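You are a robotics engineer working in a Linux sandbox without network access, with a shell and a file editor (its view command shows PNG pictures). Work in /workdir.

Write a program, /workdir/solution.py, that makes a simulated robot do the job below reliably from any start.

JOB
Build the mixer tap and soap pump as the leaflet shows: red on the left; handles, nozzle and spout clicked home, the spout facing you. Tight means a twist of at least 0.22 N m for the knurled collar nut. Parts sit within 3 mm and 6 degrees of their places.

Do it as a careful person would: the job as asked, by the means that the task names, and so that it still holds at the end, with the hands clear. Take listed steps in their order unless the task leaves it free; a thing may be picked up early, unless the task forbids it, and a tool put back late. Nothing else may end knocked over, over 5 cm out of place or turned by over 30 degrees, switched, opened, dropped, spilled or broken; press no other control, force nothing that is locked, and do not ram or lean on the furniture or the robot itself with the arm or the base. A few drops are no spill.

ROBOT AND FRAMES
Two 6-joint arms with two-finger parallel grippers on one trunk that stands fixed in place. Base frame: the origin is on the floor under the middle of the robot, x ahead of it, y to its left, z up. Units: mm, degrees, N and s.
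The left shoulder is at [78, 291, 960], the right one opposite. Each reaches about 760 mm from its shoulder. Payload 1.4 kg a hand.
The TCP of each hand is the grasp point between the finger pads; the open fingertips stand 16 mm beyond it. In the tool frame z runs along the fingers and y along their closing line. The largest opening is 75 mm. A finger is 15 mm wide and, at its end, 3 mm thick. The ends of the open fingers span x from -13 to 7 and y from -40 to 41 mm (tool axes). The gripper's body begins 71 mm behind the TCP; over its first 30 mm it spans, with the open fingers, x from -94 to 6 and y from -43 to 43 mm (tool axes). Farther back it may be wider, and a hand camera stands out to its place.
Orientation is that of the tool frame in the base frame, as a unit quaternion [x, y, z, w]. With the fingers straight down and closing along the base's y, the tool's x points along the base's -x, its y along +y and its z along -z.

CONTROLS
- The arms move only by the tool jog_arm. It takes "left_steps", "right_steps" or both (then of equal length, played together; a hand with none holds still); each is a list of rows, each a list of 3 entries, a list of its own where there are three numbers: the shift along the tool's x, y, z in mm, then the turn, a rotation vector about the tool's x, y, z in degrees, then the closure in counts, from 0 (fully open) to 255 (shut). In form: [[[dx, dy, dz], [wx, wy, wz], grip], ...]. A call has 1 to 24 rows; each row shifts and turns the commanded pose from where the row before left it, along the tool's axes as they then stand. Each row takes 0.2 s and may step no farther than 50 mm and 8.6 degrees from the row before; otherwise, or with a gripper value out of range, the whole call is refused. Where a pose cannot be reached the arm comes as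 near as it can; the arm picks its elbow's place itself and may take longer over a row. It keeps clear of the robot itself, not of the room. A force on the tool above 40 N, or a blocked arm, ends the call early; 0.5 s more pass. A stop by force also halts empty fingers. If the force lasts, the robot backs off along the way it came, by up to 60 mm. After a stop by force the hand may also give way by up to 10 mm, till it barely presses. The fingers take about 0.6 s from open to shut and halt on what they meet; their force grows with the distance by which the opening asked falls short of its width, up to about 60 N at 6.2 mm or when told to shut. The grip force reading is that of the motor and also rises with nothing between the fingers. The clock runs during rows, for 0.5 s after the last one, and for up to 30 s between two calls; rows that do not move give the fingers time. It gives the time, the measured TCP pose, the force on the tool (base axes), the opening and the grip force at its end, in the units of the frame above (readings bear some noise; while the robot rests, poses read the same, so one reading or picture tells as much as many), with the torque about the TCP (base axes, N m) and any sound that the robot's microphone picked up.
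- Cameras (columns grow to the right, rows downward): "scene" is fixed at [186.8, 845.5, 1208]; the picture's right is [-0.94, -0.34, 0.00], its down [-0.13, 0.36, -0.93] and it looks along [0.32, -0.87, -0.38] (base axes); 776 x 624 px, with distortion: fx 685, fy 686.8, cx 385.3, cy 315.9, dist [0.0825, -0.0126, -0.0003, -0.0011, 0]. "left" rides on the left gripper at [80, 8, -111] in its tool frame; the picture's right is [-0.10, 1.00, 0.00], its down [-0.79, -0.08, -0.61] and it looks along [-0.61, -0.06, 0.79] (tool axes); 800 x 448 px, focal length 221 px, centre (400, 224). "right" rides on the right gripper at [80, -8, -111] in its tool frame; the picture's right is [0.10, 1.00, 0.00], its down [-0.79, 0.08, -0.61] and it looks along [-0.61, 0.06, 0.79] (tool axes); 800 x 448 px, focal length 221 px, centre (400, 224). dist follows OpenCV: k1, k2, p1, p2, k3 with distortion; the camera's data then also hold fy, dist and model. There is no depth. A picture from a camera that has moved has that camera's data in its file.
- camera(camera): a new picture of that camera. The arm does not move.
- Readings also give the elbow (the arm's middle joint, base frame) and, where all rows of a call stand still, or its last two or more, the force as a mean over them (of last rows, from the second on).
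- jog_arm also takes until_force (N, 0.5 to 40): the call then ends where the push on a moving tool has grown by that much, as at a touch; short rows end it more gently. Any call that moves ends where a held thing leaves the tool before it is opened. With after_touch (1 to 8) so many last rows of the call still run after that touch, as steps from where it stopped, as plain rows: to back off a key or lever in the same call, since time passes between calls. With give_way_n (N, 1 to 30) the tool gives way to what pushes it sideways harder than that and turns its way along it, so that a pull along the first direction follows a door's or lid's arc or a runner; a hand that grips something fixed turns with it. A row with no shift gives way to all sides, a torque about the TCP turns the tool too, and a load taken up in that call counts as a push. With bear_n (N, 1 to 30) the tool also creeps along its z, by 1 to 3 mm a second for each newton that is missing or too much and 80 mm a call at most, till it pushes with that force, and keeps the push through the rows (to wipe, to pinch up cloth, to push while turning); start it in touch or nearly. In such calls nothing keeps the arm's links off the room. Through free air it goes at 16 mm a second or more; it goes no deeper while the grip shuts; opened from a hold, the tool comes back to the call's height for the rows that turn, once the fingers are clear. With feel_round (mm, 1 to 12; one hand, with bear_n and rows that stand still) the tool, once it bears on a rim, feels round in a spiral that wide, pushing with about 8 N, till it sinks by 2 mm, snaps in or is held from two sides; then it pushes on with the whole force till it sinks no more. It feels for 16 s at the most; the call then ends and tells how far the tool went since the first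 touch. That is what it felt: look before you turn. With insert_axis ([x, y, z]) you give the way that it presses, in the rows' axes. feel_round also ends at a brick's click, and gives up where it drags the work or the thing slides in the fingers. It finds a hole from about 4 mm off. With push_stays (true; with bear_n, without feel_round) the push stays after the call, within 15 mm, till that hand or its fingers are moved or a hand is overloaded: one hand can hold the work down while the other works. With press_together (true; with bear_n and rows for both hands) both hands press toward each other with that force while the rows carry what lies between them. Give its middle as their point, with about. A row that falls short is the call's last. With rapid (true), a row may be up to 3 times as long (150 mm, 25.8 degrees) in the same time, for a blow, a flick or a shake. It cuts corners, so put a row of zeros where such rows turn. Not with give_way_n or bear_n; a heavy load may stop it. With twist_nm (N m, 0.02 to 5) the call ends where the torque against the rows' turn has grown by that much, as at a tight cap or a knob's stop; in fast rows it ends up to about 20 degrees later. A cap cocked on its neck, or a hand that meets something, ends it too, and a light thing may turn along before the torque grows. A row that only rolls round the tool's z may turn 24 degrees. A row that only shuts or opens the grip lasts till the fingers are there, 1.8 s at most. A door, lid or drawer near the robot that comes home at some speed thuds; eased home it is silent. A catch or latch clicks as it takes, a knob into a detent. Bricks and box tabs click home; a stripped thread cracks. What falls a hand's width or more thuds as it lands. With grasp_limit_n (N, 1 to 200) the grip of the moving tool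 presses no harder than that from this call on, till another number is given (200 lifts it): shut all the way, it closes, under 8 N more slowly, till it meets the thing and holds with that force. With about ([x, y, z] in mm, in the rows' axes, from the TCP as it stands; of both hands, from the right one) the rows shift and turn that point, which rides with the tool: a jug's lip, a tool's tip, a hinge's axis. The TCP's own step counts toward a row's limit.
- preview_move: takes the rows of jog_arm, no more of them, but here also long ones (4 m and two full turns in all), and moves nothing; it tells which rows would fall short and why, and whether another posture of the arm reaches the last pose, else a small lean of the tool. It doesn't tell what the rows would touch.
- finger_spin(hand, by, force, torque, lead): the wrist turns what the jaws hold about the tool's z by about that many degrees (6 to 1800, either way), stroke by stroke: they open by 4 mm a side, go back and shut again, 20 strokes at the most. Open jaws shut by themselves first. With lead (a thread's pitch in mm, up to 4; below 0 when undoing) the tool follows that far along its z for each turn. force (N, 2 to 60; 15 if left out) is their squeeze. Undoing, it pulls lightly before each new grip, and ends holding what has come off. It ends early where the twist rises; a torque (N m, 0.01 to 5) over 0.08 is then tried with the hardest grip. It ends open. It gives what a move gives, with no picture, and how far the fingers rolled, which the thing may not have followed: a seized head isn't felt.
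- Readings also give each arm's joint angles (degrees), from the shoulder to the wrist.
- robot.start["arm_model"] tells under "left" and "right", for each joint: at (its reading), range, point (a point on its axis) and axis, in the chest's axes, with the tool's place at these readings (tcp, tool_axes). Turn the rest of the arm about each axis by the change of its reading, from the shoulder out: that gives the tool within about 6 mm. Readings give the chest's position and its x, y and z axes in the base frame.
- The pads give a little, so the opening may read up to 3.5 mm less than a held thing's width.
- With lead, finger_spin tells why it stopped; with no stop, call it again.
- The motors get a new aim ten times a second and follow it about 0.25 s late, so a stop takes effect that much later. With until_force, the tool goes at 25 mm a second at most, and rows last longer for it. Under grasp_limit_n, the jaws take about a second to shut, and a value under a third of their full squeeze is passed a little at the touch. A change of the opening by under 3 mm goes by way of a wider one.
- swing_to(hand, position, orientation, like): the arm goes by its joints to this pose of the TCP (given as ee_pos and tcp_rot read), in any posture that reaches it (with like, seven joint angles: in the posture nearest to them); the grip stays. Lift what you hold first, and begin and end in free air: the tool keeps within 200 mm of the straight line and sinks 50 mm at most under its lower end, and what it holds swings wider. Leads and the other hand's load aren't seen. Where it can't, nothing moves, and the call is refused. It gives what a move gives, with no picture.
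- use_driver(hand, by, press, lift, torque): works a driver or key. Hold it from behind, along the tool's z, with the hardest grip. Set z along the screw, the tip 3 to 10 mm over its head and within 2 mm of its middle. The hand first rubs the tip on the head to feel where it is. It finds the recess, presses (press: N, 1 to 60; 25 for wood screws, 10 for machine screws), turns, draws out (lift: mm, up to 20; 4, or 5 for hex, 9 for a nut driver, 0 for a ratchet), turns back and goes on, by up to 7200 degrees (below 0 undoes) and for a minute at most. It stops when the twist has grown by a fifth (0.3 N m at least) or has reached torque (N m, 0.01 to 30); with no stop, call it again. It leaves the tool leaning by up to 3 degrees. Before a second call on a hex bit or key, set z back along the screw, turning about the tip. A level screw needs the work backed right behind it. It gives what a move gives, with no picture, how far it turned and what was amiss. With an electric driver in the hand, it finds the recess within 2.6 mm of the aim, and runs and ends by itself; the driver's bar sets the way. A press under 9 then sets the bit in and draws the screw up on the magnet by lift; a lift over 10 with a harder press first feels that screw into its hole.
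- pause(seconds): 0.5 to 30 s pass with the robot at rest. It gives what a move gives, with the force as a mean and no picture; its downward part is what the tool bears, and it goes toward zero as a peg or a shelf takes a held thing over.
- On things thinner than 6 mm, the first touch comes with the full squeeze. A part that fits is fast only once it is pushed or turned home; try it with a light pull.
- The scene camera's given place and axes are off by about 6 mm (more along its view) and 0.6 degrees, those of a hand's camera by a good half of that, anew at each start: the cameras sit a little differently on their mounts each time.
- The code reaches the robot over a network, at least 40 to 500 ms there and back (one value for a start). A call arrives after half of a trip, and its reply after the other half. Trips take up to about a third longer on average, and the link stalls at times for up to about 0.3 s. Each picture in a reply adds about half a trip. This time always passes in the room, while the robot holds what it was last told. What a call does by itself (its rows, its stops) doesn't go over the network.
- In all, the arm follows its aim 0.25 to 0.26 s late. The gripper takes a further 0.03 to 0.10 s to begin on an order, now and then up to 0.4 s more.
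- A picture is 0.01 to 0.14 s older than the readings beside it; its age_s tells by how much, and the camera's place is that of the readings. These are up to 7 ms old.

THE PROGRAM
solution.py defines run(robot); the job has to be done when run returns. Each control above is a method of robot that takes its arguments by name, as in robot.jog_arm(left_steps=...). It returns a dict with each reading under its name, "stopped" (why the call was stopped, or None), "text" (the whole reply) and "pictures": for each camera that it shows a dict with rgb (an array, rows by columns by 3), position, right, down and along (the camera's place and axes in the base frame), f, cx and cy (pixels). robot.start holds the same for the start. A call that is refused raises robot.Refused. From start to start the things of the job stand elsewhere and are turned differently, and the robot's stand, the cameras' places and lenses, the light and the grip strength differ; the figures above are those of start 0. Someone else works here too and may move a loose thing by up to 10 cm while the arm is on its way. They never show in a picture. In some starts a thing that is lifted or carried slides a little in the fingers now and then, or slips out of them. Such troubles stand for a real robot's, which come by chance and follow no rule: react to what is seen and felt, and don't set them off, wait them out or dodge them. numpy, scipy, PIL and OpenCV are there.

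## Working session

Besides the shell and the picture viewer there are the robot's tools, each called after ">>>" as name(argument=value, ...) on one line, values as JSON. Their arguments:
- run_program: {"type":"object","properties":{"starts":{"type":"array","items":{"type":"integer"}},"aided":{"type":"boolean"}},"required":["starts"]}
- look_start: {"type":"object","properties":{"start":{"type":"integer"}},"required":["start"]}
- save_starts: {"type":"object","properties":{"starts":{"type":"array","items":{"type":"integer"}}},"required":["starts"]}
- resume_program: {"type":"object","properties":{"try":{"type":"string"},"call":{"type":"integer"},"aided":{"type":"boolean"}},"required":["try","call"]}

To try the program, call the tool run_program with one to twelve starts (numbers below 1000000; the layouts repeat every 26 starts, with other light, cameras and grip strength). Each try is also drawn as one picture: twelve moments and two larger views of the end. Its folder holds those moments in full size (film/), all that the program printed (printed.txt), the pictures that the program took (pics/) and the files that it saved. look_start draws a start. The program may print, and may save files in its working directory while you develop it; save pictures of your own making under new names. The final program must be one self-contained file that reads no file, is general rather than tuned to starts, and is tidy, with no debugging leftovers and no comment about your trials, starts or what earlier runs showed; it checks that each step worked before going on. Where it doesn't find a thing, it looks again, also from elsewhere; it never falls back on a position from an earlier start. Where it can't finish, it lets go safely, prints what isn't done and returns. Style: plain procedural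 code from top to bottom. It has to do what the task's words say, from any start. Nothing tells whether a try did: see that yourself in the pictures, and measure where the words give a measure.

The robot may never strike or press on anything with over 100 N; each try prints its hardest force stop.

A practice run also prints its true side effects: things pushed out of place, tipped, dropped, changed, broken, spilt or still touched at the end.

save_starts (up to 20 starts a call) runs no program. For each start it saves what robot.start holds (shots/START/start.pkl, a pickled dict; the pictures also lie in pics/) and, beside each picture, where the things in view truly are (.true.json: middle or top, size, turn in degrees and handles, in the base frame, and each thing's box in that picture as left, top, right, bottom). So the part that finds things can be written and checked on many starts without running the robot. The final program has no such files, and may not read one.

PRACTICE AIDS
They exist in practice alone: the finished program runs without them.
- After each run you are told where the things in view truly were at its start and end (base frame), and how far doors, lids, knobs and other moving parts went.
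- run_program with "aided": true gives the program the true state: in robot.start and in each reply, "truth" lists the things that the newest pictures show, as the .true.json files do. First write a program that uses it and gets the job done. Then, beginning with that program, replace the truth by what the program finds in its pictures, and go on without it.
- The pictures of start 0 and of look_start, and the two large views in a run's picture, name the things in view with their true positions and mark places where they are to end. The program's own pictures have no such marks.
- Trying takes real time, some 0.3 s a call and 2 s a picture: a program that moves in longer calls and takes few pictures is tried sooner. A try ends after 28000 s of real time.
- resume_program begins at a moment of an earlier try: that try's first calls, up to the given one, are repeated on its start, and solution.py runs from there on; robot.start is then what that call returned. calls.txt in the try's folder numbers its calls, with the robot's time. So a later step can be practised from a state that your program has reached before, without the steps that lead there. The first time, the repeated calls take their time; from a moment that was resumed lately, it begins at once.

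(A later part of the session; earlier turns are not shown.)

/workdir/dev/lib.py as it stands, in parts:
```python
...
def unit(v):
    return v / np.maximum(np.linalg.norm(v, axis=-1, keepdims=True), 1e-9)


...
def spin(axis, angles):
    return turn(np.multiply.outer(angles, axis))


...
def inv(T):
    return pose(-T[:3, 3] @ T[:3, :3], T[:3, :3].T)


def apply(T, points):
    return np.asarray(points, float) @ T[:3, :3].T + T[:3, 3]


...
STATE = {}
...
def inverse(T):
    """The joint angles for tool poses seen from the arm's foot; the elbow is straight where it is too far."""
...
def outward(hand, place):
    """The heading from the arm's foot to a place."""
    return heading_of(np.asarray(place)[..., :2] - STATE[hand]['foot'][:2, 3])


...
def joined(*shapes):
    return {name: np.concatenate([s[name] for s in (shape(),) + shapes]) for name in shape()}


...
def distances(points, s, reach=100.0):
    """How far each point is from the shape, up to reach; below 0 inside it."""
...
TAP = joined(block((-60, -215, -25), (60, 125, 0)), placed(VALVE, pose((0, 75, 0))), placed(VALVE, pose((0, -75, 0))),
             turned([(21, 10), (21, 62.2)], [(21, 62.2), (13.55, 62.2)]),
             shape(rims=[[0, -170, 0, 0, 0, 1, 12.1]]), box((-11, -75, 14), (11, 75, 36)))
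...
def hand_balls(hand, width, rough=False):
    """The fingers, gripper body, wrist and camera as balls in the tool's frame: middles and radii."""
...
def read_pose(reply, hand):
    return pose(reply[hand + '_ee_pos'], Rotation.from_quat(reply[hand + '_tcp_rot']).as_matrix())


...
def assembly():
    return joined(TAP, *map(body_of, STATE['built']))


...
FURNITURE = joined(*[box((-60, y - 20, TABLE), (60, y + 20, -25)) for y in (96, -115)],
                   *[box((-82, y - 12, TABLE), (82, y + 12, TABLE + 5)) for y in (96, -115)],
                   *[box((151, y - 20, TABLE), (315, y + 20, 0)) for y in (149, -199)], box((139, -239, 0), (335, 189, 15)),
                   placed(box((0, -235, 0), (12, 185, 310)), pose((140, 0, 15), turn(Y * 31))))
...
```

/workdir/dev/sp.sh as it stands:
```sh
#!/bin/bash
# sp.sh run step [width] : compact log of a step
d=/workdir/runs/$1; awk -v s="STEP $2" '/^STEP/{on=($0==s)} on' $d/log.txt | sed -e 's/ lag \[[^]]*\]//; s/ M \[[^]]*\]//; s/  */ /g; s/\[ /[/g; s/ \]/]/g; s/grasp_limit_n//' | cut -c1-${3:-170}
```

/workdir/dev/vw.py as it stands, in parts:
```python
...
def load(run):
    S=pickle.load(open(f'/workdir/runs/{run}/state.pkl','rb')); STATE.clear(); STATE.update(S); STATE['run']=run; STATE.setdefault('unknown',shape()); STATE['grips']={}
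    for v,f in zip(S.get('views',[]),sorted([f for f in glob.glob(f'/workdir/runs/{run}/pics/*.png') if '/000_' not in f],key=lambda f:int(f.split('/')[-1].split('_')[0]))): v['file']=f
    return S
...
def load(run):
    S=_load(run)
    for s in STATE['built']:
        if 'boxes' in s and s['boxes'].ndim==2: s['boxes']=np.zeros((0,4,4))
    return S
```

```bash
cd /workdir/dev; grep -l "hardest press" /workdir/runs/02[4-8]_*/log.txt; ./sp.sh 028_start67 "soap nozzle" 330 | grep -v "   tap" | sed 's/hardest press of base, trunk or arm so far/HP/' | head -90 | cut -c1-250
```

```text
/workdir/runs/028_start67/log.txt
STEP soap nozzle
PLAN soap nozzle right False [28.71 -448.54 -65.] -> [-153. 0. -65.] hold 0 tilt 30 headings [-24, -250] lean 0
 travel [-281.88 391.14 188.54] (27, array([44., 44.]), np.float64(44.0), np.float64(189.0))
 630 l 1209.4 [-284.6 389.4 187.8] h17 t15.0 F [1.3, -1.2, -0.8] w 0.0 43.1 
 travel [59.27 -462.1 9.87] (18, array([17., 37.]), np.float64(17.0), np.float64(82.0))
 631 r 1213.6 [57.9 -459.8 10.6] h-23 t20.1 F [1.3, -0.7, 0.1] w 37.4 0.1 
 632 r 1215.1 [57.5 -460.3 8.6] h-24 t19.8 F [0.42, -0.02, 0.02] w 43.5 0.1 
 locate nozzle [0.12 2.44 -2.79] 0.65
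 travel [25.04 -448.62 9.99] (9, array([37., 36.]), np.float64(36.0), np.float64(10.0))
 634 r 1217.7 [23.2 -447.7 8.5] h-24 t29.8 F [3.1, -1.1, -0.4] w 43.5 0.1 
 635 r 1219.8 [23.9 -447.4 -10.8] h-24 t30.2 F [-0.19, 0.36, 0.67] w 43.5 0.2 
 locate nozzle [-0.01 0.09 0.35] 0.56
 637 r 1222.0 [24.4 -448.5 -41.7] h-24 t29.9 F [-0.12, 0.5, -0.06] w 43.5 0.1 
 638 r 1225.0 [24.8 -448.3 -41.6] h-24 t29.9 F [-0.02, 0.02, 0.42] w 24.2 6.5 {'': 7} 
 639 r 1226.0 [24.9 -448.3 -41.4] h-24 t29.9 F [-0.02, 0.1, 0.45] w 24.1 21.1 {'': 25} 
 640 r 1227.1 [24.9 -448.3 -41.6] h-24 t29.9 F [-0.44, 0.26, 0.6] w 23.6 54.1 {'': 200} 
 641 r 1228.6 [23.9 -448.6 -8.6] h-24 t29.6 F [1.1, 0.1, -0.8] w 23.6 54.1 
 travel [-150.74 -6.46 -16.71] (25, array([35., 25.]), np.float64(22.0), np.float64(50.0))
 642 r 1234.7 [-153.9 -14.3 -13.5] h-252 t29.3 F [-1.5, -1.2, 1.1] w 23.6 54.7 
 643 r 1235.6 [-152.4 -7.9 -18.5] h-250 t29.5 F [-1.1, -0.5, -0.7] w 23.6 54.2 
 644 r 1237.3 [-152.3 -6.4 -37.6] h-250 t29.5 F [-0.54, -0.16, 0.22] w 23.6 54.4 
 645 r 1238.9 [-152.4 -6.7 -41.] h-250 t29.5 F [0.29, 0.02, 0.28] w 23.6 54.7 
 646 r 1240.6 [-152.8 -6. -42.9] h-250 t29.5 F [-1.18, -1.87, 5.09] w 23.6 53.7 
 647 r 1241.7 [-152.8 -5.7 -42.5] h-250 t29.6 F [-0.1, -1.7, 2.2] w 23.6 54.1 
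 648 r 1243.2 [-152.5 -5.5 -42.7] h-250 t29.6 F [-0.93, -0.89, 0.62] w 37.6 0.1 
 649 r 1245.0 [-152.4 -5.6 -15.6] h-250 t29.6 F [0.06, 0.4, -0.89] w 37.6 0.2 
PLAN soap nozzle right True [-155.16 0.32 -65.] -> [0. -170. 37.5] hold 0 tilt 30 headings [-40, 20] lean 0
 travel [-121.91 -27.63 9.87] (25, array([14., 15.]), np.float64(14.0), np.float64(29.0))
 650 r 1251.1 [-126.3 -28.4 15.8] h-38 t0.6 F [-1.3, -1.1, 0.2] w 37.6 0.0 
 651 r 1252.0 [-122.9 -26.4 11.6] h-39 t0.3 F [-1.4, -1.0, 0.6] w 37.6 0.0 
 652 r 1253.2 [-122.7 -26.6 11.] h-40 t0.4 F [0.03, 0.24, 0.25] w 42.5 0.1 
 locate nozzle [0.23 4.04 -6.01] 0.48
 travel [-156.23 -1.42 9.97] (6, array([15., 36.]), np.float64(15.0), np.float64(10.0))
 654 r 1255.8 [-157.4 -0.9 11.4] h-40 t29.7 F [0.7, 0.9, -0.3] w 42.5 0.2 
 655 r 1257.8 [-156.9 -0.5 -8.9] h-39 t30.2 F [-0.18, -0.29, -0.06] w 42.5 0.1 
 locate nozzle [0.51 1.16 -0.82] 0.58
 657 r 1260.0 [-156.8 -1.4 -38.7] h-40 t29.9 F [-0.45, -0.02, 0.31] w 42.5 0.0 
 658 r 1262.3 [-156.8 -2. -40.3] h-40 t29.9 F [-0.08, -0.03, 0.23] w 24.7 5.5 {'': 7} 
 659 r 1263.4 [-157. -1.9 -40.2] h-40 t29.9 F [0.36, 0.27, 0.15] w 24.2 22.5 {'': 25} 
 660 r 1264.5 [-157.1 -1.9 -40.2] h-40 t29.9 F [0.01, -0.2, -0.12] w 23.6 55.3 {'': 200} 
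 661 r 1266.0 [-156.4 -2.2 -7.8] h-40 t29.9 F [0.5, -0.4, -1.4] w 23.6 55.0 
 travel [-6.5 -172.3 93.19] (17, array([34., 23.]), np.float64(23.0), np.float64(107.0))
 662 r 1269.2 [-115.4 -137. 12.] h-7 t21.0 F [-0.3, -0.7, 0.4] w 0.2 41.5 stopped in row 11 (right hand): the held thing left the tool; the commanded pose is now the measured one stopped in row 11 (right hand): the held thing left the tool; the comma
MISHAP the right arm was stopped on its way 662
 663 r 1270.5 [-115.5 -136.7 12.2] h-7 t21.0 F [0.26, 0.01, 0.09] w 0.2 42.0 
 664 r 1272.0 [-115.5 -136.6 12.2] h-7 t21.0 F [0.14, 0.2, 0.01] w 14.3 0.0 
 665 r 1273.8 [-115.4 -136.6 41.7] h-7 t21.0 F [0.49, 0.14, -0.78] w 14.3 0.1 
LOOK ['nozzle'] [-120. -135. -53.]
 travel [-142.68 -105.95 14.31] (19, array([32., 44.]), np.float64(28.0), np.float64(42.0))
 666 r 1278.9 [-142.2 -106.9 14.5] h-248 t0.2 F [1.2, -0.1, -0.1] w 14.3 0.1 
 667 r 1280.4 [-142.5 -106.5 15.] h-248 t0.1 F [-0.27, -0.46, -0.25] w 74.9 0.1 
 hunch 164 [-209.6 -69.23 -52.] nozzle/0 0.42 nozzle/90 0.38 nozzle/90 0.35
 seat nozzle 0.0 37.5
LOOK ['nozzle'] [-209.6 -69.23 -52.]
 travel [-190.43 -37.76 15.31] (14, array([43., 44.]), np.float64(43.0), np.float64(15.0))
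 669 r 1285.5 [-189.8 -37.3 16.5] h43 t0.4 F [-0.3, -0.1, 0.1] w 74.9 0.1 
 670 r 1286.6 [-189.8 -37.3 16.4] h43 t0.4 F [0.04, 0.05, -0.08] w 74.9 0.1 
 hunch 195 [-208.62 -70.68 -53.9] nozzle/180 0.71 nozzle/0 0.54 nozzle/90 0.38
 seat nozzle 0.0 37.5
FOUND nozzle [-208.62 -70.68 -40.9] tilt 180 yaw 123 tint 0.00
PLAN soap nozzle left False [-208.62 -70.68 -40.9] -> [-201.39 -38.92 -48.91] hold 1 tilt 150 headings [23, -60] lean 100
 travel [-288.58 -392.22 210.82] (22, array([44., 44.]), np.float64(41.0), np.float64(211.0))
 672 r 1305.1 [-289.1 -393.2 209.] h-20 t14.8 F [-0.1, 0.0, -0.4] w 74.9 0.1 
 travel [-192.55 -63.93 15.97] (26, array([44., 33.]), np.float64(33.0), np.float64(189.0))
 673 l 1309.2 [-190.1 -65. 13.7] h23 t29.8 F [-2.5, 0.6, 0.3] w 0.0 43.1 
 674 l 1310.7 [-189.8 -65.4 14.2] h23 t29.8 F [-1.11, 0.49, -0.1] w 42.8 0.0 
 locate nozzle [1.82 -0.4 0.27] 0.86
 travel [-202.26 -67.31 15.97] (3, array([33., 37.]), np.float64(33.0), np.float64(16.0))
 676 l 1312.6 [-200.5 -67.5 14.3] h25 t29.8 F [4.0, -1.3, -0.9] w 42.8 0.1 
 677 l 1314.7 [-199.3 -68.8 -3.9] h25 t29.9 F [0.52, -0.13, 0.83] w 42.8 0.0 the left forearm leant on something, up to 8 N
 locate nozzle [-0.26 -1.44 -0.02] 0.78
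 679 l 1316.9 [-201.7 -66.8 -16.4] h25 t30.0 F [-2.34, 1.81, 6.67] w 42.8 0.0 the left forearm leant on something, up to 38 N | HP: 38 N
 680 l 1320.4 [-201.5 -67.1 -16.9] h25 t29.8 F [-1.86, 1.83, 6.13] w 0.0 31.8 {'': 7} the left forearm leant on something, up to 38 N | HP: 38 N
 681 l 1321.5 [-201.6 -67.1 -16.9] h25 t29.8 F [-1.74, 1.88, 6.24] w 0.0 31.1 {'': 25} the left forearm leant on something, up to 36 N | HP: 38 N
 682 l 1322.5 [-201.6 -67.1 -16.9] h25 t29.8 F [-1.57, 1.82, 6.1] w 0.0 31.4 {'': 200} the left forearm leant on something, up to 35 N | HP: 38 N
 683 l 1324.2 [-202. -66.9 -16.8] h24 t30.0 F [-1.45, 1.62, 6.31] w 42.4 0.2 the left forearm leant on something, up to 38 N | HP: 38 N
 684 l 1325.9 [-203.2 -66.3 1.] h24 t30.2 F [-1.6, -0.1, 0.4] w 42.4 0.0 the left forearm leant on something, up to 38 N | HP: 38 N
MISHAP the fingers missed the nozzle 684
LOOK ['nozzle'] [-180. -75. -53.]
 travel [-281.88 391.14 188.54] (26, array([29., 44.]), np.float64(29.0), np.float64(189.0))
 685 l 1329.8 [-284. 388.5 187.1] h17 t15.1 F [-0.2, 0.3, -0.3] w 42.4 0.0 HP: 38 N
 travel [-158.88 -44.8 14.31] (22, array([44., 44.]), np.float64(44.0), np.float64(211.0))
 686 r 1333.2 [-158.6 -46.2 15.9] h40 t0.5 F [-2.0, -1.0, 0.0] w 74.9 0.2 HP: 38 N
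 687 r 1334.3 [-158.4 -46.1 16.] h40 t0.5 F [-0.93, -0.81, 0.18] w 74.9 0.0 HP: 38 N
 hunch 148 [-208.29 -71.22 -53.9] nozzle/180 1.19 nozzle/0 0.92 nozzle/90 0.70
 seat nozzle 0.56 41.5
FOUND nozzle [-208.29 -71.22 -40.9] tilt 180 yaw 124 tint 0.00
PLAN soap nozzle left False [-208.29 -71.22 -40.9] -> [-201.39 -38.92 -48.91] hold 1 tilt 150 headings [24, -60] lean 100
 travel [-288.58 -392.22 210.82] (22, array([44., 44.]), np.float64(44.0), np.float64(211.0))
 689 r 1351.5 [-288. -392.7 208.4] h-20 t15.0 F [-1.0, -0.3, -0.8] w 74.9 0.1 HP: 38 N
```

```bash
cd /workdir/dev; grep -c "leant\|struck\|would meet" /workdir/runs/02[3-8]_*/log.txt | grep -v ":0"; grep -h "leant" /workdir/runs/028_start67/log.txt | sed -e 's/ lag \[[^]]*\]//; s/ M \[[^]]*\]//' | cut -c1-140 | sed -n '1,40p'; python3 - <<'E'
import pickle,numpy as np
S=pickle.load(open('/workdir/runs/028_start67/state.pkl','rb'))
for r in S['log']:
    if r['call'] in (676,677,679,683): print(r['call'],r['left_ee_pos'],r['left_elbow'],r['left_joint angles'],r['right_ee_pos'],r['right_elbow'])
print([r['text'] for r in S['log'] if r['call']==679][0])
E
ls /workdir/runs/028_start67/film /workdir/runs/028_start67/pics | head -30
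```

```text
/workdir/runs/023_start10/log.txt:4
/workdir/runs/025_start14/log.txt:6
/workdir/runs/027_start28/log.txt:9
/workdir/runs/028_start67/log.txt:26
  677 l 1314.7 [-199.3  -68.8   -3.9] h25 t29.9 F [0.52, -0.13, 0.83] w 42.8 0.0   the left forearm leant on something, up to 8 N
  679 l 1316.9 [-201.7  -66.8  -16.4] h25 t30.0 F [-2.34, 1.81, 6.67] w 42.8 0.0   the left forearm leant on something, up to 38 N | hardest
  680 l 1320.4 [-201.5  -67.1  -16.9] h25 t29.8 F [-1.86, 1.83, 6.13] w 0.0 31.8 {'grasp_limit_n': 7}  the left forearm leant on something, 
  681 l 1321.5 [-201.6  -67.1  -16.9] h25 t29.8 F [-1.74, 1.88, 6.24] w 0.0 31.1 {'grasp_limit_n': 25}  the left forearm leant on something,
  682 l 1322.5 [-201.6  -67.1  -16.9] h25 t29.8 F [-1.57, 1.82, 6.1] w 0.0 31.4 {'grasp_limit_n': 200}  the left forearm leant on something,
  683 l 1324.2 [-202.   -66.9  -16.8] h24 t30.0 F [-1.45, 1.62, 6.31] w 42.4 0.2   the left forearm leant on something, up to 38 N | hardest
  684 l 1325.9 [-203.2  -66.3    1. ] h24 t30.2 F [-1.6, -0.1, 0.4] w 42.4 0.0   the left forearm leant on something, up to 38 N | hardest p
  696 l 1362.7 [-205.5  -64.5  -19.3] h24 t30.6 F [-2.09, 1.89, 5.04] w 42.4 0.1   the left forearm leant on something, up to 33 N | hardest
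  697 l 1363.8 [-208.6  -61.4  -15.3] h24 t31.5 F [0.1, 0.0, 0.2] w 42.4 0.1  stopped in row 3 (left hand): the arm was blocked (forearm on 
  698 l 1367.3 [-208.1  -61.5  -14.8] h24 t31.6 F [-0.82, 0.84, 1.4] w 0.2 0.1 {'grasp_limit_n': 7}  the left forearm leant on something, up
  699 l 1368.4 [-208.1  -61.5  -14.8] h24 t31.6 F [-0.06, 0.45, 1.52] w 0.2 0.1 {'grasp_limit_n': 25}  the left forearm leant on something, 
  700 l 1369.5 [-208.1  -61.5  -14.8] h24 t31.6 F [-0.6, 0.42, 1.23] w 0.2 0.0 {'grasp_limit_n': 200}  the left forearm leant on something, 
  701 l 1371.1 [-208.2  -61.8  -15.9] h24 t31.2 F [-0.77, 0.57, 1.19] w 42.8 0.0   the left forearm leant on something, up to 10 N | hardest
  702 l 1372.8 [-205.3  -63.9   18.9] h24 t30.9 F [-1.5, 1.0, 0.3] w 42.8 0.1   the left forearm leant on something, up to 6 N | hardest pre
  714 l 1406.9 [-206.9  -64.9  -14.9] h24 t31.0 F [-2.93, 2.37, 5.33] w 42.8 0.0   the left forearm leant on something, up to 31 N | hardest
  715 l 1410.8 [-207.3  -64.1  -18.1] h24 t30.9 F [-2.31, 1.76, 4.82] w 0.1 15.4 {'grasp_limit_n': 7}  the left forearm leant on something, 
  716 l 1411.9 [-207.2  -64.1  -18.1] h24 t30.9 F [-2.68, 2.13, 4.79] w 0.1 15.8 {'grasp_limit_n': 25}  the left forearm leant on something,
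  717 l 1412.9 [-207.2  -64.1  -18.2] h24 t30.9 F [-2.83, 2.04, 4.84] w 0.1 15.5 {'grasp_limit_n': 200}  the left forearm leant on something
  718 l 1414.6 [-207.6  -63.7  -17.1] h24 t31.0 F [-2.92, 2.06, 4.74] w 43.2 0.1   the left forearm leant on something, up to 30 N | hardest
  719 l 1416.3 [-203.9  -66.6    4.2] h24 t29.9 F [2.2, -1.8, -0.1] w 43.2 0.0   the left forearm leant on something, up to 30 N | hardest p
  760 r 1514.2 [-181.7  -46.9  -17.5] h9 t19.2 F [0.6, 0.7, 1.2] w 23.7 54.7   the right forearm leant on something, up to 11 N | hardest pr
  761 r 1515.9 [-179.4  -43.9  -26.6] h9 t18.2 F [-1.5, -0.87, 4.69] w 23.7 54.6   the right forearm leant on something, up to 27 N | hardes
  762 r 1517.6 [-178.7  -43.1  -28.7] h9 t18.1 F [-2.02, -1.18, 4.8] w 23.7 54.3   the right forearm leant on something, up to 30 N | hardes
  763 r 1518.7 [-178.1  -42.7  -28. ] h9 t17.8 F [-2.1, -1.5, 4.7] w 23.7 54.6   the right forearm leant on something, up to 32 N | hardest 
  764 r 1520.1 [-177.3  -42.5  -29.1] h9 t17.6 F [-0.8, -0.86, 4.71] w 37.6 0.0   the right forearm leant on something, up to 32 N | hardest
  765 r 1522.4 [-185.6  -48.8    6.5] h9 t20.2 F [0.43, 0.55, -0.21] w 37.6 0.1   the right forearm leant on something, up to 32 N | hardest
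676 [336.5, -63.3, 809.1] [260.6, 139.1, 1077.5] [38.8, 63.3, 0.0, 56.7, 70.1, 63.5, 64.3] [253.0, -376.8, 1002.1] [2.7, -276.6, 1213.8]
677 [337.7, -64.9, 791.1] [261.9, 140.0, 1069.7] [38.8, 65.2, 0.0, 57.4, 67.2, 63.3, 64.5] [253.0, -376.8, 1002.2] [2.7, -276.6, 1213.8]
679 [335.2, -63.2, 778.4] [262.9, 136.4, 1065.8] [38.9, 66.6, 0.0, 57.8, 66.0, 63.4, 63.7] [253.0, -376.8, 1002.2] [2.7, -276.6, 1213.8]
683 [334.9, -63.3, 778.0] [262.2, 136.6, 1066.7] [38.9, 66.6, 0.0, 57.8, 66.0, 63.4, 63.7] [253.0, -376.8, 1002.2] [2.7, -276.6, 1213.8]
time_s: 1316.9
left_ee_pos: [335.2, -63.2, 778.4]
left_tcp_rot: [-0.229, 0.942, -0.075, -0.234]
left_force: [-2.5, 1.9, 6.6]
left_mean force: [-2.34, 1.81, 6.67]
left_moment: [0.05, 0.09, 0.01]
left_gripper_width: 42.8
left_finger_force: 0.0
left_joint angles: [38.9, 66.6, 0.0, 57.8, 66.0, 63.4, 63.7]
left_elbow: [262.9, 136.4, 1065.8]
right_ee_pos: [253.0, -376.8, 1002.2]
right_tcp_rot: [0.173, 0.976, -0.018, 0.132]
right_force: [0.0, 0.5, 0.4]
right_mean force: [-0.46, 0.06, 0.36]
right_moment: [0.01, 0.0, -0.02]
right_gripper_width: 74.9
right_finger_force: 0.1
right_joint angles: [-22.2, -18.2, 0.0, 114.1, 68.9, 88.8, -2.0]
right_elbow: [2.7, -276.6, 1213.8]
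left joints allow a turn about the tool's z of: [190.0, -50.0]
the left forearm leant on something, up to 38 N
chest position: [-0.9, 0.2, 960.1]
chest axes: [[1.0, 0.0, 0.001], [0.0, 1.0, -0.0004], [-0.001, 0.0004, 1.0]]
hardest press of base, trunk or arm so far: 38 N
/workdir/runs/028_start67/film:
00_0s.png
01_52s.png
02_130s.png
03_273s.png
04_419s.png
05_646s.png
06_892s.png
07_1103s.png
08_1377s.png
09_1883s.png
10_2317s.png
11_2844s.png

/workdir/runs/028_start67/pics:
000_left.json
000_left.png
000_right.json
000_right.png
000_scene.json
000_scene.png
005_left.json
005_left.png
007_left.json
007_left.png
010_left.json
010_left.png
012_left.json
012_left.png
015_left.json
```

View /workdir/runs/028_start67/film.png

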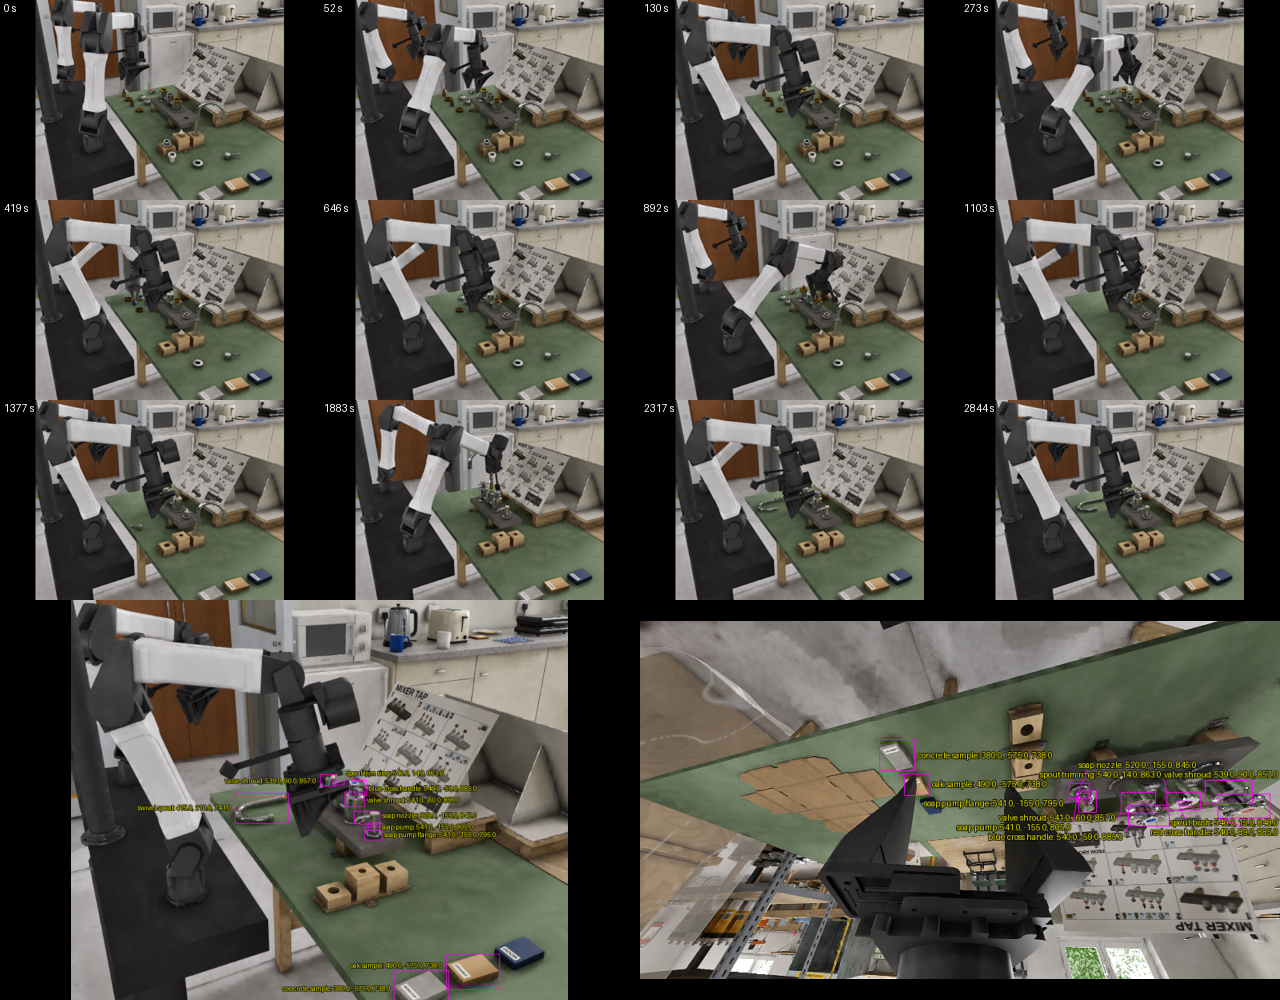

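```bash
cd /workdir/dev; grep -h "blocked\|leant" /workdir/runs/02[3-8]_*/log.txt | grep -v "up to" | sed -e 's/.*stopped in/stopped in/' | cut -c1-300; grep -h "  697 l" /workdir/runs/028_start67/log.txt | cut -c100-600; for r in 023_start10 025_start14 027_start28; do echo $r; grep -h "leant\|would meet" /workdir/runs/$r/log.txt | sed -e 's/ lag \[[^]]*\]//; s/ M \[[^]]*\]//' | cut -c1-260 | head -4; done; cat /workdir/start0/pics/000_scene.json | head -c 700
```

```text
0.04, 0.0] w 42.4 0.1  stopped in row 3 (left hand): the arm was blocked (forearm on something outside); the commanded pose is now the measured one the left forearm leant on something, up to 41 N | hardest press of base, trunk or arm so far: 40 N | stops so far: 1 | stopped in row 3 (left hand): the arm was blocked (forearm on something outside); the commanded pose is now the measured one
023_start10
  153 r 289.9 [ -4.4   1.9 187. ] h83 t64.9 F [0.56, -2.57, 0.42] w 16.5 50.3   the left forearm leant on something, up to 9 N
  156 r 293.8 [ -5.2   5.2 184.3] h83 t63.0 F [0.2, -4.72, 1.57] w 16.5 50.2   the left forearm leant on something, up to 9 N
  159 r 297.6 [ -4.6   7.2 183.4] h84 t62.5 F [-0.6, -5.5, 1.27] w 16.5 50.0   the left forearm leant on something, up to 11 N
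  162 r 301.5 [ -2.7   8.2 183.4] h83 t62.4 F [-0.16, -4.55, 2.56] w 16.5 49.9   the left forearm leant on something, up to 7 N
025_start14
  1335 r 2502.5 [-175.  -18.  -31.] h2 t19.1 F [-1.54, -0.67, 1.92] w 42.7 0.0   the right forearm leant on something, up to 11 N | stops so far: 1, the hardest at 46 N
  1336 r 2504.0 [-174.1  -16.8  -33. ] h2 t19.2 F [-1.9, -0.59, 2.01] w 42.7 0.0   the right forearm leant on something, up to 8 N | stops so far: 1, the hardest at 46 N
  1337 r 2506.6 [-174.6  -15.8  -34.2] h2 t19.0 F [0.27, 0.99, 2.31] w 22.7 8.0 {'grasp_limit_n': 7}  the right forearm leant on something, up to 10 N | stops so far: 1, the hardest at 46 N
  1338 r 2507.9 [-174.5  -16.1  -34.2] h2 t19.0 F [-2.06, -0.17, 1.34] w 22.6 23.3 {'grasp_limit_n': 25}  the right forearm leant on something, up to 8 N | stops so far: 1, the hardest at 46 N
027_start28
  148 l 340.8 [-274.8  209.4  108.8] h-12 t30.7 F [0.1, -0.2, -0.2] w 24.9 0.1   left hand out of reach, approached as far as the arm can: row 8 (row 8: the arm would meet the robot's body; short by 40.0 mm and 8.0 degrees)
  149 l 342.4 [-274.8  209.2  108.9] h-12 t30.9 F [0.0, 0.5, -0.4] w 24.9 0.1   left hand out of reach, approached as far as the arm can: row 1 (row 1: the arm would meet the robot's body; short by 21.0 mm and 4.0 degrees)
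  150 l 343.8 [-274.8  209.2  108.9] h-12 t30.9 F [-0.1, 0.0, -0.2] w 24.9 0.1   left hand out of reach, approached as far as the arm can: row 1 (row 1: the arm would meet the robot's body; short by 20.0 mm and 4.0 degrees)
  151 l 345.3 [-274.8  209.2  109. ] h-12 t30.9 F [0.0, 0.0, -0.2] w 24.9 0.1   left hand out of reach, approached as far as the arm can: row 1 (row 1: the arm would meet the robot's body; short by 20.0 mm and 4.0 degrees)
{"position": [186.8, 845.5, 1208.0], "right": [-0.9395, -0.3426, 0.0], "down": [-0.1301, 0.3567, -0.9251], "along": [0.3169, -0.8691, -0.3797], "f": 685.0, "cx": 385.3, "cy": 315.9, "fy": 686.8, "dist": [0.0825, -0.0126, -0.0003, -0.0011, 0], "model": "radial", "age_s": 0.087}
```

View /workdir/runs/028_start67/pics/000_scene.png

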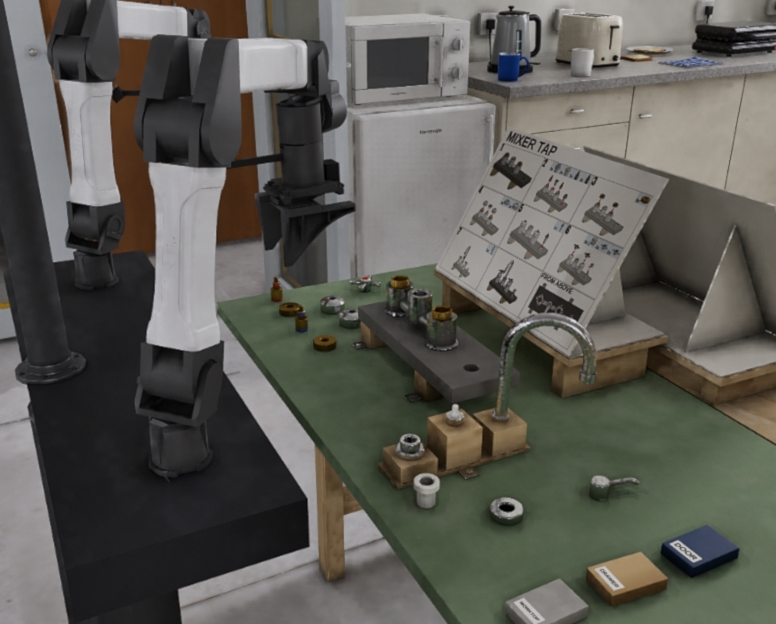

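```bash
cd /workdir/dev; grep -n "def hand_balls" -B3 -A22 src/b_shapes.py; grep -n "^BODY" -A4 src/*.py; python3 - <<'E'
import pickle,numpy as np
import lib
from lib import *
np.set_printoptions(precision=0,suppress=True,linewidth=200)
for run,calls,nb in (('028_start67',(676,677,679,697,759,760,761),10),('025_start14',(1333,1334,1335,1336),10)):
    S=pickle.load(open(f'/workdir/runs/{run}/state.pkl','rb')); STATE.update(S); STATE['built']=S['built'][:nb]
    for r in S['log']:
        if r['call'] in calls:
            T=r['true']; h=r['hand']; w=apply(T,[-44,0,-166]); n=np.cross(Z,spin(Z,outward(h,w))@X); u=unit(np.cross(T[:3,2],n))
            u=u*np.sign(u@(spin(Z,outward(h,w))@X))
            b,rad=hand_balls(h,43)
            print(r['call'],h,'wrist',w,'u',u*100,'dist',distances(np.array([w+u*k for k in (0,20,40,60,80)]),assembly()),'model clear',(distances(apply(T,b),assembly())-rad).min().round(),'leant' in r['text'])
E
```

```text
184-    return [finger_points(side, width, cuts) for cuts in (FINGER_CUTS[:5], FINGER_CUTS[4:])]
185-
186-
187:def hand_balls(hand, width, rough=False):
188-    """The fingers, gripper body, wrist and camera as balls in the tool's frame: middles and radii."""
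189-    fingers = np.vstack([finger_points(side, width, rough=rough) for side in (1, -1)])
190-    if rough:
191-        fingers = fingers.reshape(2, -1, 4, 2, 3)[:, [0, 2, 4, 5, 6, 7], ::3, 1].reshape(-1, 3)
192-    body = grid(np.linspace(-89, 1, 5 if rough else 8), np.linspace(-38, 38, 4 if rough else 7), [-77, -95])
193-    body = body[(np.abs(body[:, 0] + 44) > 44) | (np.abs(body[:, 1]) > 37)]
194-    wrist = np.array([[-44, 0, -125], [-44, 0, -165], [-60, 0, -215]])
195-    camera = np.array([[88, 9 * SIDE[hand], -121], [55, 6 * SIDE[hand], -124], [20, 3 * SIDE[hand], -126]])
196-    radii = np.r_[np.zeros(len(fingers)), np.full(len(body), 7), 36, 45, 55, 23, 10, 10]
197-    return np.vstack([fingers, body, wrist, camera]), radii
src/b_shapes.py:166:BODY = np.vstack([grid([-94, 7], [-46, 46], [-61, -101]), grid([-12], [-34, 34], [-130])])
src/b_shapes.py-167-# Cuts through a finger from its tip to its root: z, far x, thickness.
src/b_shapes.py-168-FINGER_CUTS = np.array([[16, -7, 2.5], [9, -13, 3.5], [2, -20, 4.6], [-5, -26, 5.7], [-13, -34, 7], [-24, -44, 12],
src/b_shapes.py-169-                        [-35, -55, 17.5], [-47, -67, 23], [-60, -80, 26], [-72, -92, 26]])
src/b_shapes.py-170-
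676 left wrist [-91. -17. 136.] u [ 72. -66. -22.] dist [95. 84. 75. 59. 43.] model clear 34.0 False
677 left wrist [-90. -17. 118.] u [ 72. -66. -21.] dist [83. 73. 61. 45. 32.] model clear 19.0 True
679 left wrist [-92. -17. 105.] u [ 72. -66. -22.] dist [79. 67. 54. 37. 22.] model clear 15.0 True
697 left wrist [-94. -15. 103.] u [ 71. -65. -27.] dist [80. 68. 55. 36. 19.] model clear 17.0 True
759 right wrist [-126. -126.  140.] u [ 85.  47. -23.] dist [100. 100.  96.  79.  64.] model clear 9.0 False
760 right wrist [-89. -23. 125.] u [ 75.  58. -31.] dist [88. 70. 54. 40. 30.] model clear 23.0 True
761 right wrist [-89. -22. 118.] u [ 76.  58. -29.] dist [83. 66. 49. 35. 26.] model clear 15.0 True
1333 right wrist [-81. -18. 140.] u [ 73.  58. -35.] dist [90. 74. 60. 48. 40.] model clear 35.0 False
1335 right wrist [-79. -17. 111.] u [ 76.  60. -26.] dist [71. 54. 39. 28. 23.] model clear 6.0 True
1336 right wrist [-78. -15. 109.] u [ 76.  60. -26.] dist [68. 52. 37. 26. 22.] model clear 4.0 True
```

```bash
cd /workdir/dev; python3 - <<'E'
import pickle,numpy as np,glob
import lib
from lib import *
np.set_printoptions(precision=0,suppress=True,linewidth=200)
rows=[]; worst=[]
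for run in sorted(glob.glob('/workdir/runs/02[5-8]_*')):
    S=pickle.load(open(run+'/state.pkl','rb')); STATE.update(S)
    if 'log' not in S: continue
    room=joined(FURNITURE,TAP)
    for r in S['log']:
        h=r['hand']; q=inverse(inv(STATE[h]['stand'])@r['command']); m=inverse(inv(STATE[h]['stand'])@read_pose(r,h))
        rows.append((*q,*m))
        if abs(q[3]-m[3])>3.2 and q[3]>60 and r['call']>3: print(run[-11:],r['call'],h,q,m)
        if r['call']>60:
            T=r['true']; w=apply(T,[-44,0,-166]); u=unit(np.cross(T[:3,2],spin(Z,outward(h,w))@Y))
            worst.append((round(distances((w+65*u)[None],room)[0]-48),run[-11:],r['call'],'leant' in r['text'],T[:3,3].round()))
R=np.array(rows)
for b in range(0,80,10):
    s=R[(np.abs(R[:,10])>=b)&(np.abs(R[:,10])<b+10)]
    if len(s): print(b,len(s),np.sort(s[:,9])[[-1,-5,-20 if len(s)>20 else 0]])
worst.sort(key=lambda w:w[0])
for w in [w for w in worst if not w[3]][:14]: print(w)
E
```

```text
/025_start1 284 left [-18.  55.  51.  62. -28. -62.] [-29.  49.  61.  53.  24.  54.]
/025_start1 715 right [  19.   43.   73.   68.  -54. -102.] [  19.   41.   71.   75.  -64. -103.]
/025_start1 716 right [  19.   45.   75.   64.  -54. -102.] [  20.   41.   74.   74.  -69. -103.]
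/025_start1 718 right [  19.   54.   65.   75.  -52. -115.] [  20.   46.   67.   84.  -71. -109.]
/025_start1 723 right [  20.   45.   60.   92.  -71. -109.] [  19.   44.   63.   84.  -68. -108.]
025_start11 706 right [-13.  61.  30.  79.  -3. -26.] [-13.  59.  31.  76.  -3. -26.]
025_start11 735 right [11. 64. 14. 96. 54. 85.] [11. 57. 27. 75. 52. 85.]
025_start11 738 right [11. 64. 14. 96. 54. 85.] [11. 58. 26. 73. 52. 85.]
025_start11 740 right [11. 63. 14. 97. 54. 85.] [11. 55. 28. 72. 53. 85.]
025_start11 743 right [11. 59. 14. 82. 53. 85.] [11. 59. 28. 71. 52. 84.]
025_start14 1310 right [ 17.  73.  14.  91.   1. -10.] [ 17.  65.  26.  68.   0. -10.]
025_start14 1315 right [ 17.  70.  14.  76.   0. -10.] [ 17.  65.  26.  72.   1. -10.]
025_start14 1316 right [ 17.  69.  14.  77.   0. -10.] [ 17.  64.  28.  72.   0. -10.]
025_start14 1317 right [ 17.  68.  14.  78.   0. -10.] [ 17.  63.  27.  74.   1. -10.]
025_start14 1330 right [ 38.  71.  36.  85.  12. -34.] [ 38.  70.  38.  80.  11. -34.]
025_start14 1333 right [ 38.  68.  46.  77.  12. -34.] [ 38.  68.  46.  81.  12. -34.]
025_start14 1340 right [ 38.  68.  46.  74.  12. -35.] [ 38.  68.  47.  78.  12. -35.]
025_start14 1517 right [21. 66. 14. 86. 59. 76.] [20. 64. 27. 69. 65. 81.]
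025_start14 1522 right [20. 64. 14. 81. 65. 82.] [20. 64. 26. 71. 62. 82.]
025_start14 1524 right [20. 67. 14. 80. 62. 83.] [20. 64. 27. 71. 61. 82.]
/025_start2 390 right [ 31.  56.  47.  61. -25. -61.] [ 27.  45.  70.  36.  -6. -15.]
/025_start2 855 right [18. 65. 15. 82. 61. 67.] [18. 63. 20. 79. 59. 67.]
/025_start3 710 right [19. 67. 15. 88. 64. 73.] [19. 65. 19. 84. 62. 73.]
/025_start3 727 right [19. 67. 15. 88. 64. 73.] [19. 63. 22. 82. 62. 73.]
/025_start3 728 right [20. 66. 15. 85. 62. 71.] [20. 64. 18. 81. 60. 70.]
/025_start3 746 right [19. 67. 15. 87. 64. 73.] [19. 64. 19. 83. 62. 72.]
/025_start3 765 right [19. 67. 15. 87. 63. 73.] [19. 64. 18. 84. 62. 73.]
/025_start3 768 right [19. 67. 15. 87. 63. 73.] [19. 65. 18. 84. 62. 72.]
/025_start3 774 right [19. 67. 15. 87. 63. 72.] [19. 64. 20. 83. 61. 72.]
/025_start3 777 right [19. 67. 15. 87. 64. 73.] [19. 65. 18. 84. 62. 73.]
/025_start3 783 right [19. 67. 15. 87. 63. 73.] [19. 63. 21. 82. 62. 72.]
/025_start3 786 right [19. 64. 21. 83. 63. 73.] [19. 62. 25. 80. 62. 72.]
/025_start3 787 right [19. 63. 25. 81. 63. 73.] [19. 60. 28. 78. 62. 72.]
/025_start3 788 right [19. 61. 29. 79. 63. 73.] [19. 60. 31. 75. 62. 72.]
/025_start3 790 right [19. 60. 35. 74. 63. 73.] [20. 58. 37. 71. 62. 72.]
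/025_start3 791 right [19. 59. 37. 73. 63. 73.] [20. 58. 39. 69. 62. 72.]
/025_start3 796 right [19. 67. 15. 87. 63. 73.] [20. 62. 23. 81. 62. 72.]
/025_start3 797 right [20. 66. 15. 84. 62. 70.] [20. 63. 20. 80. 60. 70.]
/025_start3 803 right [19. 67. 15. 87. 64. 73.] [19. 62. 24. 80. 62. 72.]
/025_start3 809 right [19. 67. 15. 87. 63. 73.] [20. 64. 19. 83. 62. 72.]
/025_start3 812 right [19. 67. 15. 86. 63. 72.] [20. 63. 20. 82. 61. 71.]
/025_start3 815 right [19. 67. 15. 87. 64. 73.] [19. 63. 20. 82. 62. 72.]
/025_start3 818 right [19. 67. 15. 87. 64. 73.] [19. 64. 19. 83. 62. 72.]
/025_start3 830 right [19. 67. 15. 87. 64. 73.] [19. 64. 20. 82. 62. 72.]
/025_start3 831 right [20. 66. 15. 85. 62. 71.] [20. 63. 19. 80. 60. 71.]
/025_start3 834 right [18. 68. 15. 87. 67. 74.] [19. 63. 23. 81. 65. 73.]
/025_start3 837 right [19. 67. 15. 85. 64. 71.] [19. 63. 23. 78. 62. 70.]
/025_start3 840 right [19. 67. 15. 86. 64. 72.] [19. 63. 23. 80. 62. 71.]
/025_start3 843 right [19. 67. 15. 87. 64. 73.] [19. 64. 20. 82. 62. 73.]
/025_start3 846 right [19. 67. 15. 86. 64. 72.] [19. 63. 22. 80. 62. 71.]
/025_start3 849 right [19. 67. 15. 87. 64. 73.] [19. 64. 20. 82. 62. 72.]
/025_start3 852 right [19. 67. 15. 87. 64. 73.] [19. 64. 20. 82. 62. 72.]
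/025_start3 865 right [19. 67. 15. 87. 64. 73.] [19. 64. 20. 83. 63. 72.]
/025_start3 866 right [19. 66. 15. 85. 62. 71.] [20. 64. 17. 81. 60. 71.]
/025_start3 869 right [19. 67. 15. 88. 64. 74.] [19. 65. 18. 85. 62. 73.]
/025_start3 872 right [19. 67. 15. 87. 64. 73.] [19. 64. 20. 82. 63. 72.]
/025_start3 875 right [19. 67. 15. 87. 64. 73.] [19. 64. 20. 83. 62. 72.]
/025_start3 878 right [19. 67. 15. 86. 64. 72.] [19. 64. 21. 81. 62. 71.]
/025_start3 881 right [19. 67. 15. 86. 64. 72.] [19. 64. 20. 81. 62. 71.]
/025_start3 884 right [19. 67. 15. 87. 64. 73.] [19. 61. 25. 79. 62. 72.]
/025_start3 906 right [19. 65. 15. 89. 63. 73.] [19. 63. 19. 84. 62. 72.]
/025_start3 907 right [19. 63. 15. 92. 63. 73.] [19. 58. 23. 85. 62. 72.]
/025_start7 663 right [ 19.  46.  71.  70. -58. -99.] [ 19.  45.  71.  78. -59. -96.]
/025_start7 664 right [ 19.  48.  73.  66. -58. -99.] [ 20.  46.  74.  76. -62. -96.]
/025_start7 666 right [  18.   59.   61.   67.  -53. -115.] [  20.   49.   70.   84.  -63. -100.]
/025_start7 667 right [  19.   57.   63.   77.  -56. -112.] [  19.   51.   67.   87.  -62. -102.]
/025_start7 672 right [  19.   49.   62.   94.  -62. -102.] [  19.   48.   67.   87.  -61. -104.]
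/025_start7 702 right [  20.   57.   53.   92.  -55. -116.] [  20.   54.   57.   87.  -54. -114.]
/025_start7 705 right [  19.   77.   26.  112.  -49. -132.] [  20.   58.   57.   87.  -56. -117.]
/025_start7 706 right [  19.   77.   27.  110.  -50. -132.] [  20.   58.   57.   87.  -55. -117.]
/025_start7 710 right [  20.   56.   46.   99.  -55. -117.] [  20.   57.   57.   86.  -55. -117.]
/025_start7 711 right [  20.   55.   48.   98.  -55. -117.] [  20.   55.   58.   86.  -55. -116.]
/025_start7 712 right [  20.   53.   50.   96.  -55. -116.] [  20.   53.   59.   87.  -55. -115.]
/025_start7 713 right [21. 56. 25. 67. 57. 55.] [  21.   48.   65.   84.  -49. -109.]
/025_start7 716 right [  21.   47.   61.   90.  -49. -109.] [  21.   46.   63.   87.  -50. -108.]
/026_start8 1007 left [-12.  80.  14.  61. -40. -57.] [-12.  76.  20.  57. -40. -56.]
027_start27 43 right [17. 56. 39. 63. 42. 65.] [17. 53. 44. 60. 41. 64.]
027_start27 302 left [-18.  54.  52.  61. -28. -62.] [-28.  51.  57.  56.  25.  58.]
027_start28 148 left [ 24. -25. 120.  68.   0.  -4.] [-23. -32. 147.  32.   5.   9.]
027_start28 149 left [ 24. -25. 120.  68.   0.  -4.] [-23. -32. 147.  32.   5.   9.]
027_start28 150 left [ 24. -25. 120.  68.   0.  -4.] [-23. -32. 147.  32.   5.   9.]
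027_start28 151 left [ 24. -25. 120.  68.   0.  -4.] [-23. -32. 147.  32.   5.   9.]
027_start28 152 left [ 24. -25. 120.  68.   0.  -4.] [-23. -32. 147.  32.   5.   9.]
027_start28 153 left [ 24. -25. 120.  68.   0.  -4.] [-23. -32. 147.  32.   5.   9.]
027_start28 154 left [ 24. -25. 120.  68.   0.  -4.] [-23. -32. 147.  32.   5.   9.]
027_start28 155 left [ 24. -25. 120.  68.   0.  -4.] [-23. -32. 147.  32.   5.   9.]
027_start33 287 left [-17.  54.  51.  61. -31. -64.] [-26.  53.  54.  58.  22.  56.]
027_start34 525 right [ 32.  56.  48.  60. -27. -62.] [ 29.  44.  72.  33.  -9. -17.]
028_start54 341 left [-65.  68.  59.  79.  35. -48.] [-58.  54.  69.  71.  27. -29.]
028_start61 387 right [ 33.  58.  46.  63. -34. -57.] [27. 43. 78. 28. -8. -9.]
028_start61 764 right [20. 66. 16. 68. 60. 51.] [20. 63. 23. 65. 58. 51.]
028_start63 821 right [11. 56. 32. 82. 61. 83.] [11. 56. 32. 76. 59. 84.]
028_start63 824 right [11. 54. 38. 82. 60. 82.] [11. 54. 36. 78. 59. 83.]
028_start63 827 right [11. 54. 38. 82. 60. 82.] [11. 54. 36. 78. 59. 83.]
028_start63 829 right [11. 55. 33. 86. 60. 82.] [11. 55. 33. 76. 59. 83.]
028_start63 830 right [ 37.  58.  69.  65. -13.  55.] [40. 52. 78. 69. -7. 53.]
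028_start63 831 right [ 37.  60.  70.  62. -13.  55.] [40. 53. 80. 66. -7. 54.]
028_start63 832 right [ 37.  61.  70.  62. -13.  55.] [40. 53. 80. 65. -7. 53.]
028_start63 833 right [ 37.  61.  70.  61. -13.  55.] [40. 54. 80. 65. -7. 54.]
028_start63 836 right [ 37.  62.  70.  60. -13.  55.] [40. 54. 81. 63. -8. 53.]
028_start63 837 right [ 37.  57.  68.  67. -13.  55.] [39. 50. 77. 72. -7. 54.]
028_start65 357 left [-18.  54.  52.  61. -28. -62.] [-27.  45.  68.  43.  19.  41.]
028_start67 696 left [-39.  68.  59.  63. -27.  63.] [-39.  67.  58.  66. -27.  63.]
028_start67 697 left [-39.  70.  58.  61. -26.  63.] [-39.  67.  58.  69. -27.  63.]
028_start67 714 left [-39.  69.  57.  65. -26.  63.] [-39.  68.  56.  69. -26.  64.]
028_start67 715 left [-39.  69.  57.  65. -26.  63.] [-39.  68.  57.  68. -27.  63.]
028_start67 716 left [-39.  69.  57.  65. -26.  63.] [-39.  68.  57.  68. -27.  63.]
028_start67 717 left [-39.  69.  57.  65. -26.  63.] [-39.  68.  57.  68. -27.  63.]
028_start67 718 left [-39.  69.  57.  65. -26.  63.] [-39.  68.  57.  69. -26.  63.]
028_start67 782 left [-48.  64.  75.  66.  26. -31.] [-48.  63.  75.  70.  28. -31.]
028_start67 783 left [-48.  65.  75.  66.  26. -31.] [-48.  64.  75.  70.  28. -32.]
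028_start67 784 left [-48.  64.  75.  66.  26. -31.] [-48.  64.  75.  70.  28. -32.]
028_start68 297 left [-19.  56.  49.  62. -24. -60.] [-23.  44.  71.  38.  -7. -16.]
0 10837 [84. 81. 79.]
10 2051 [82. 80. 70.]
20 3100 [84. 82. 75.]
30 1189 [87. 81. 70.]
40 589 [87. 80. 68.]
50 540 [87. 87. 76.]
60 216 [87. 86. 85.]
70 39 [84. 36. 10.]
(-7, '028_start67', 731, False, array([-203.,  -65.,  -37.]))
(-4, '028_start67', 732, False, array([-204.,  -67.,  -35.]))
(-4, '028_start67', 735, False, array([-204.,  -67.,  -34.]))
(-3, '028_start67', 733, False, array([-204.,  -67.,  -34.]))
(-3, '028_start67', 734, False, array([-204.,  -67.,  -34.]))
(3, '028_start67', 694, False, array([-200.,  -67.,   -4.]))
(6, '028_start67', 712, False, array([-204.,  -66.,   -4.]))
(6, '028_start67', 729, False, array([-205.,  -68.,   -5.]))
(10, '025_start14', 1333, False, array([-186.,  -28.,    4.]))
(10, '028_start67', 756, False, array([-192.,  -50.,  -42.]))
(11, '028_start67', 755, False, array([-191.,  -50.,  -41.]))
(11, '028_start67', 757, False, array([-193.,  -50.,  -41.]))
(11, '028_start67', 758, False, array([-192.,  -50.,  -42.]))
(14, '028_start67', 673, False, array([-190.,  -65.,   14.]))
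```

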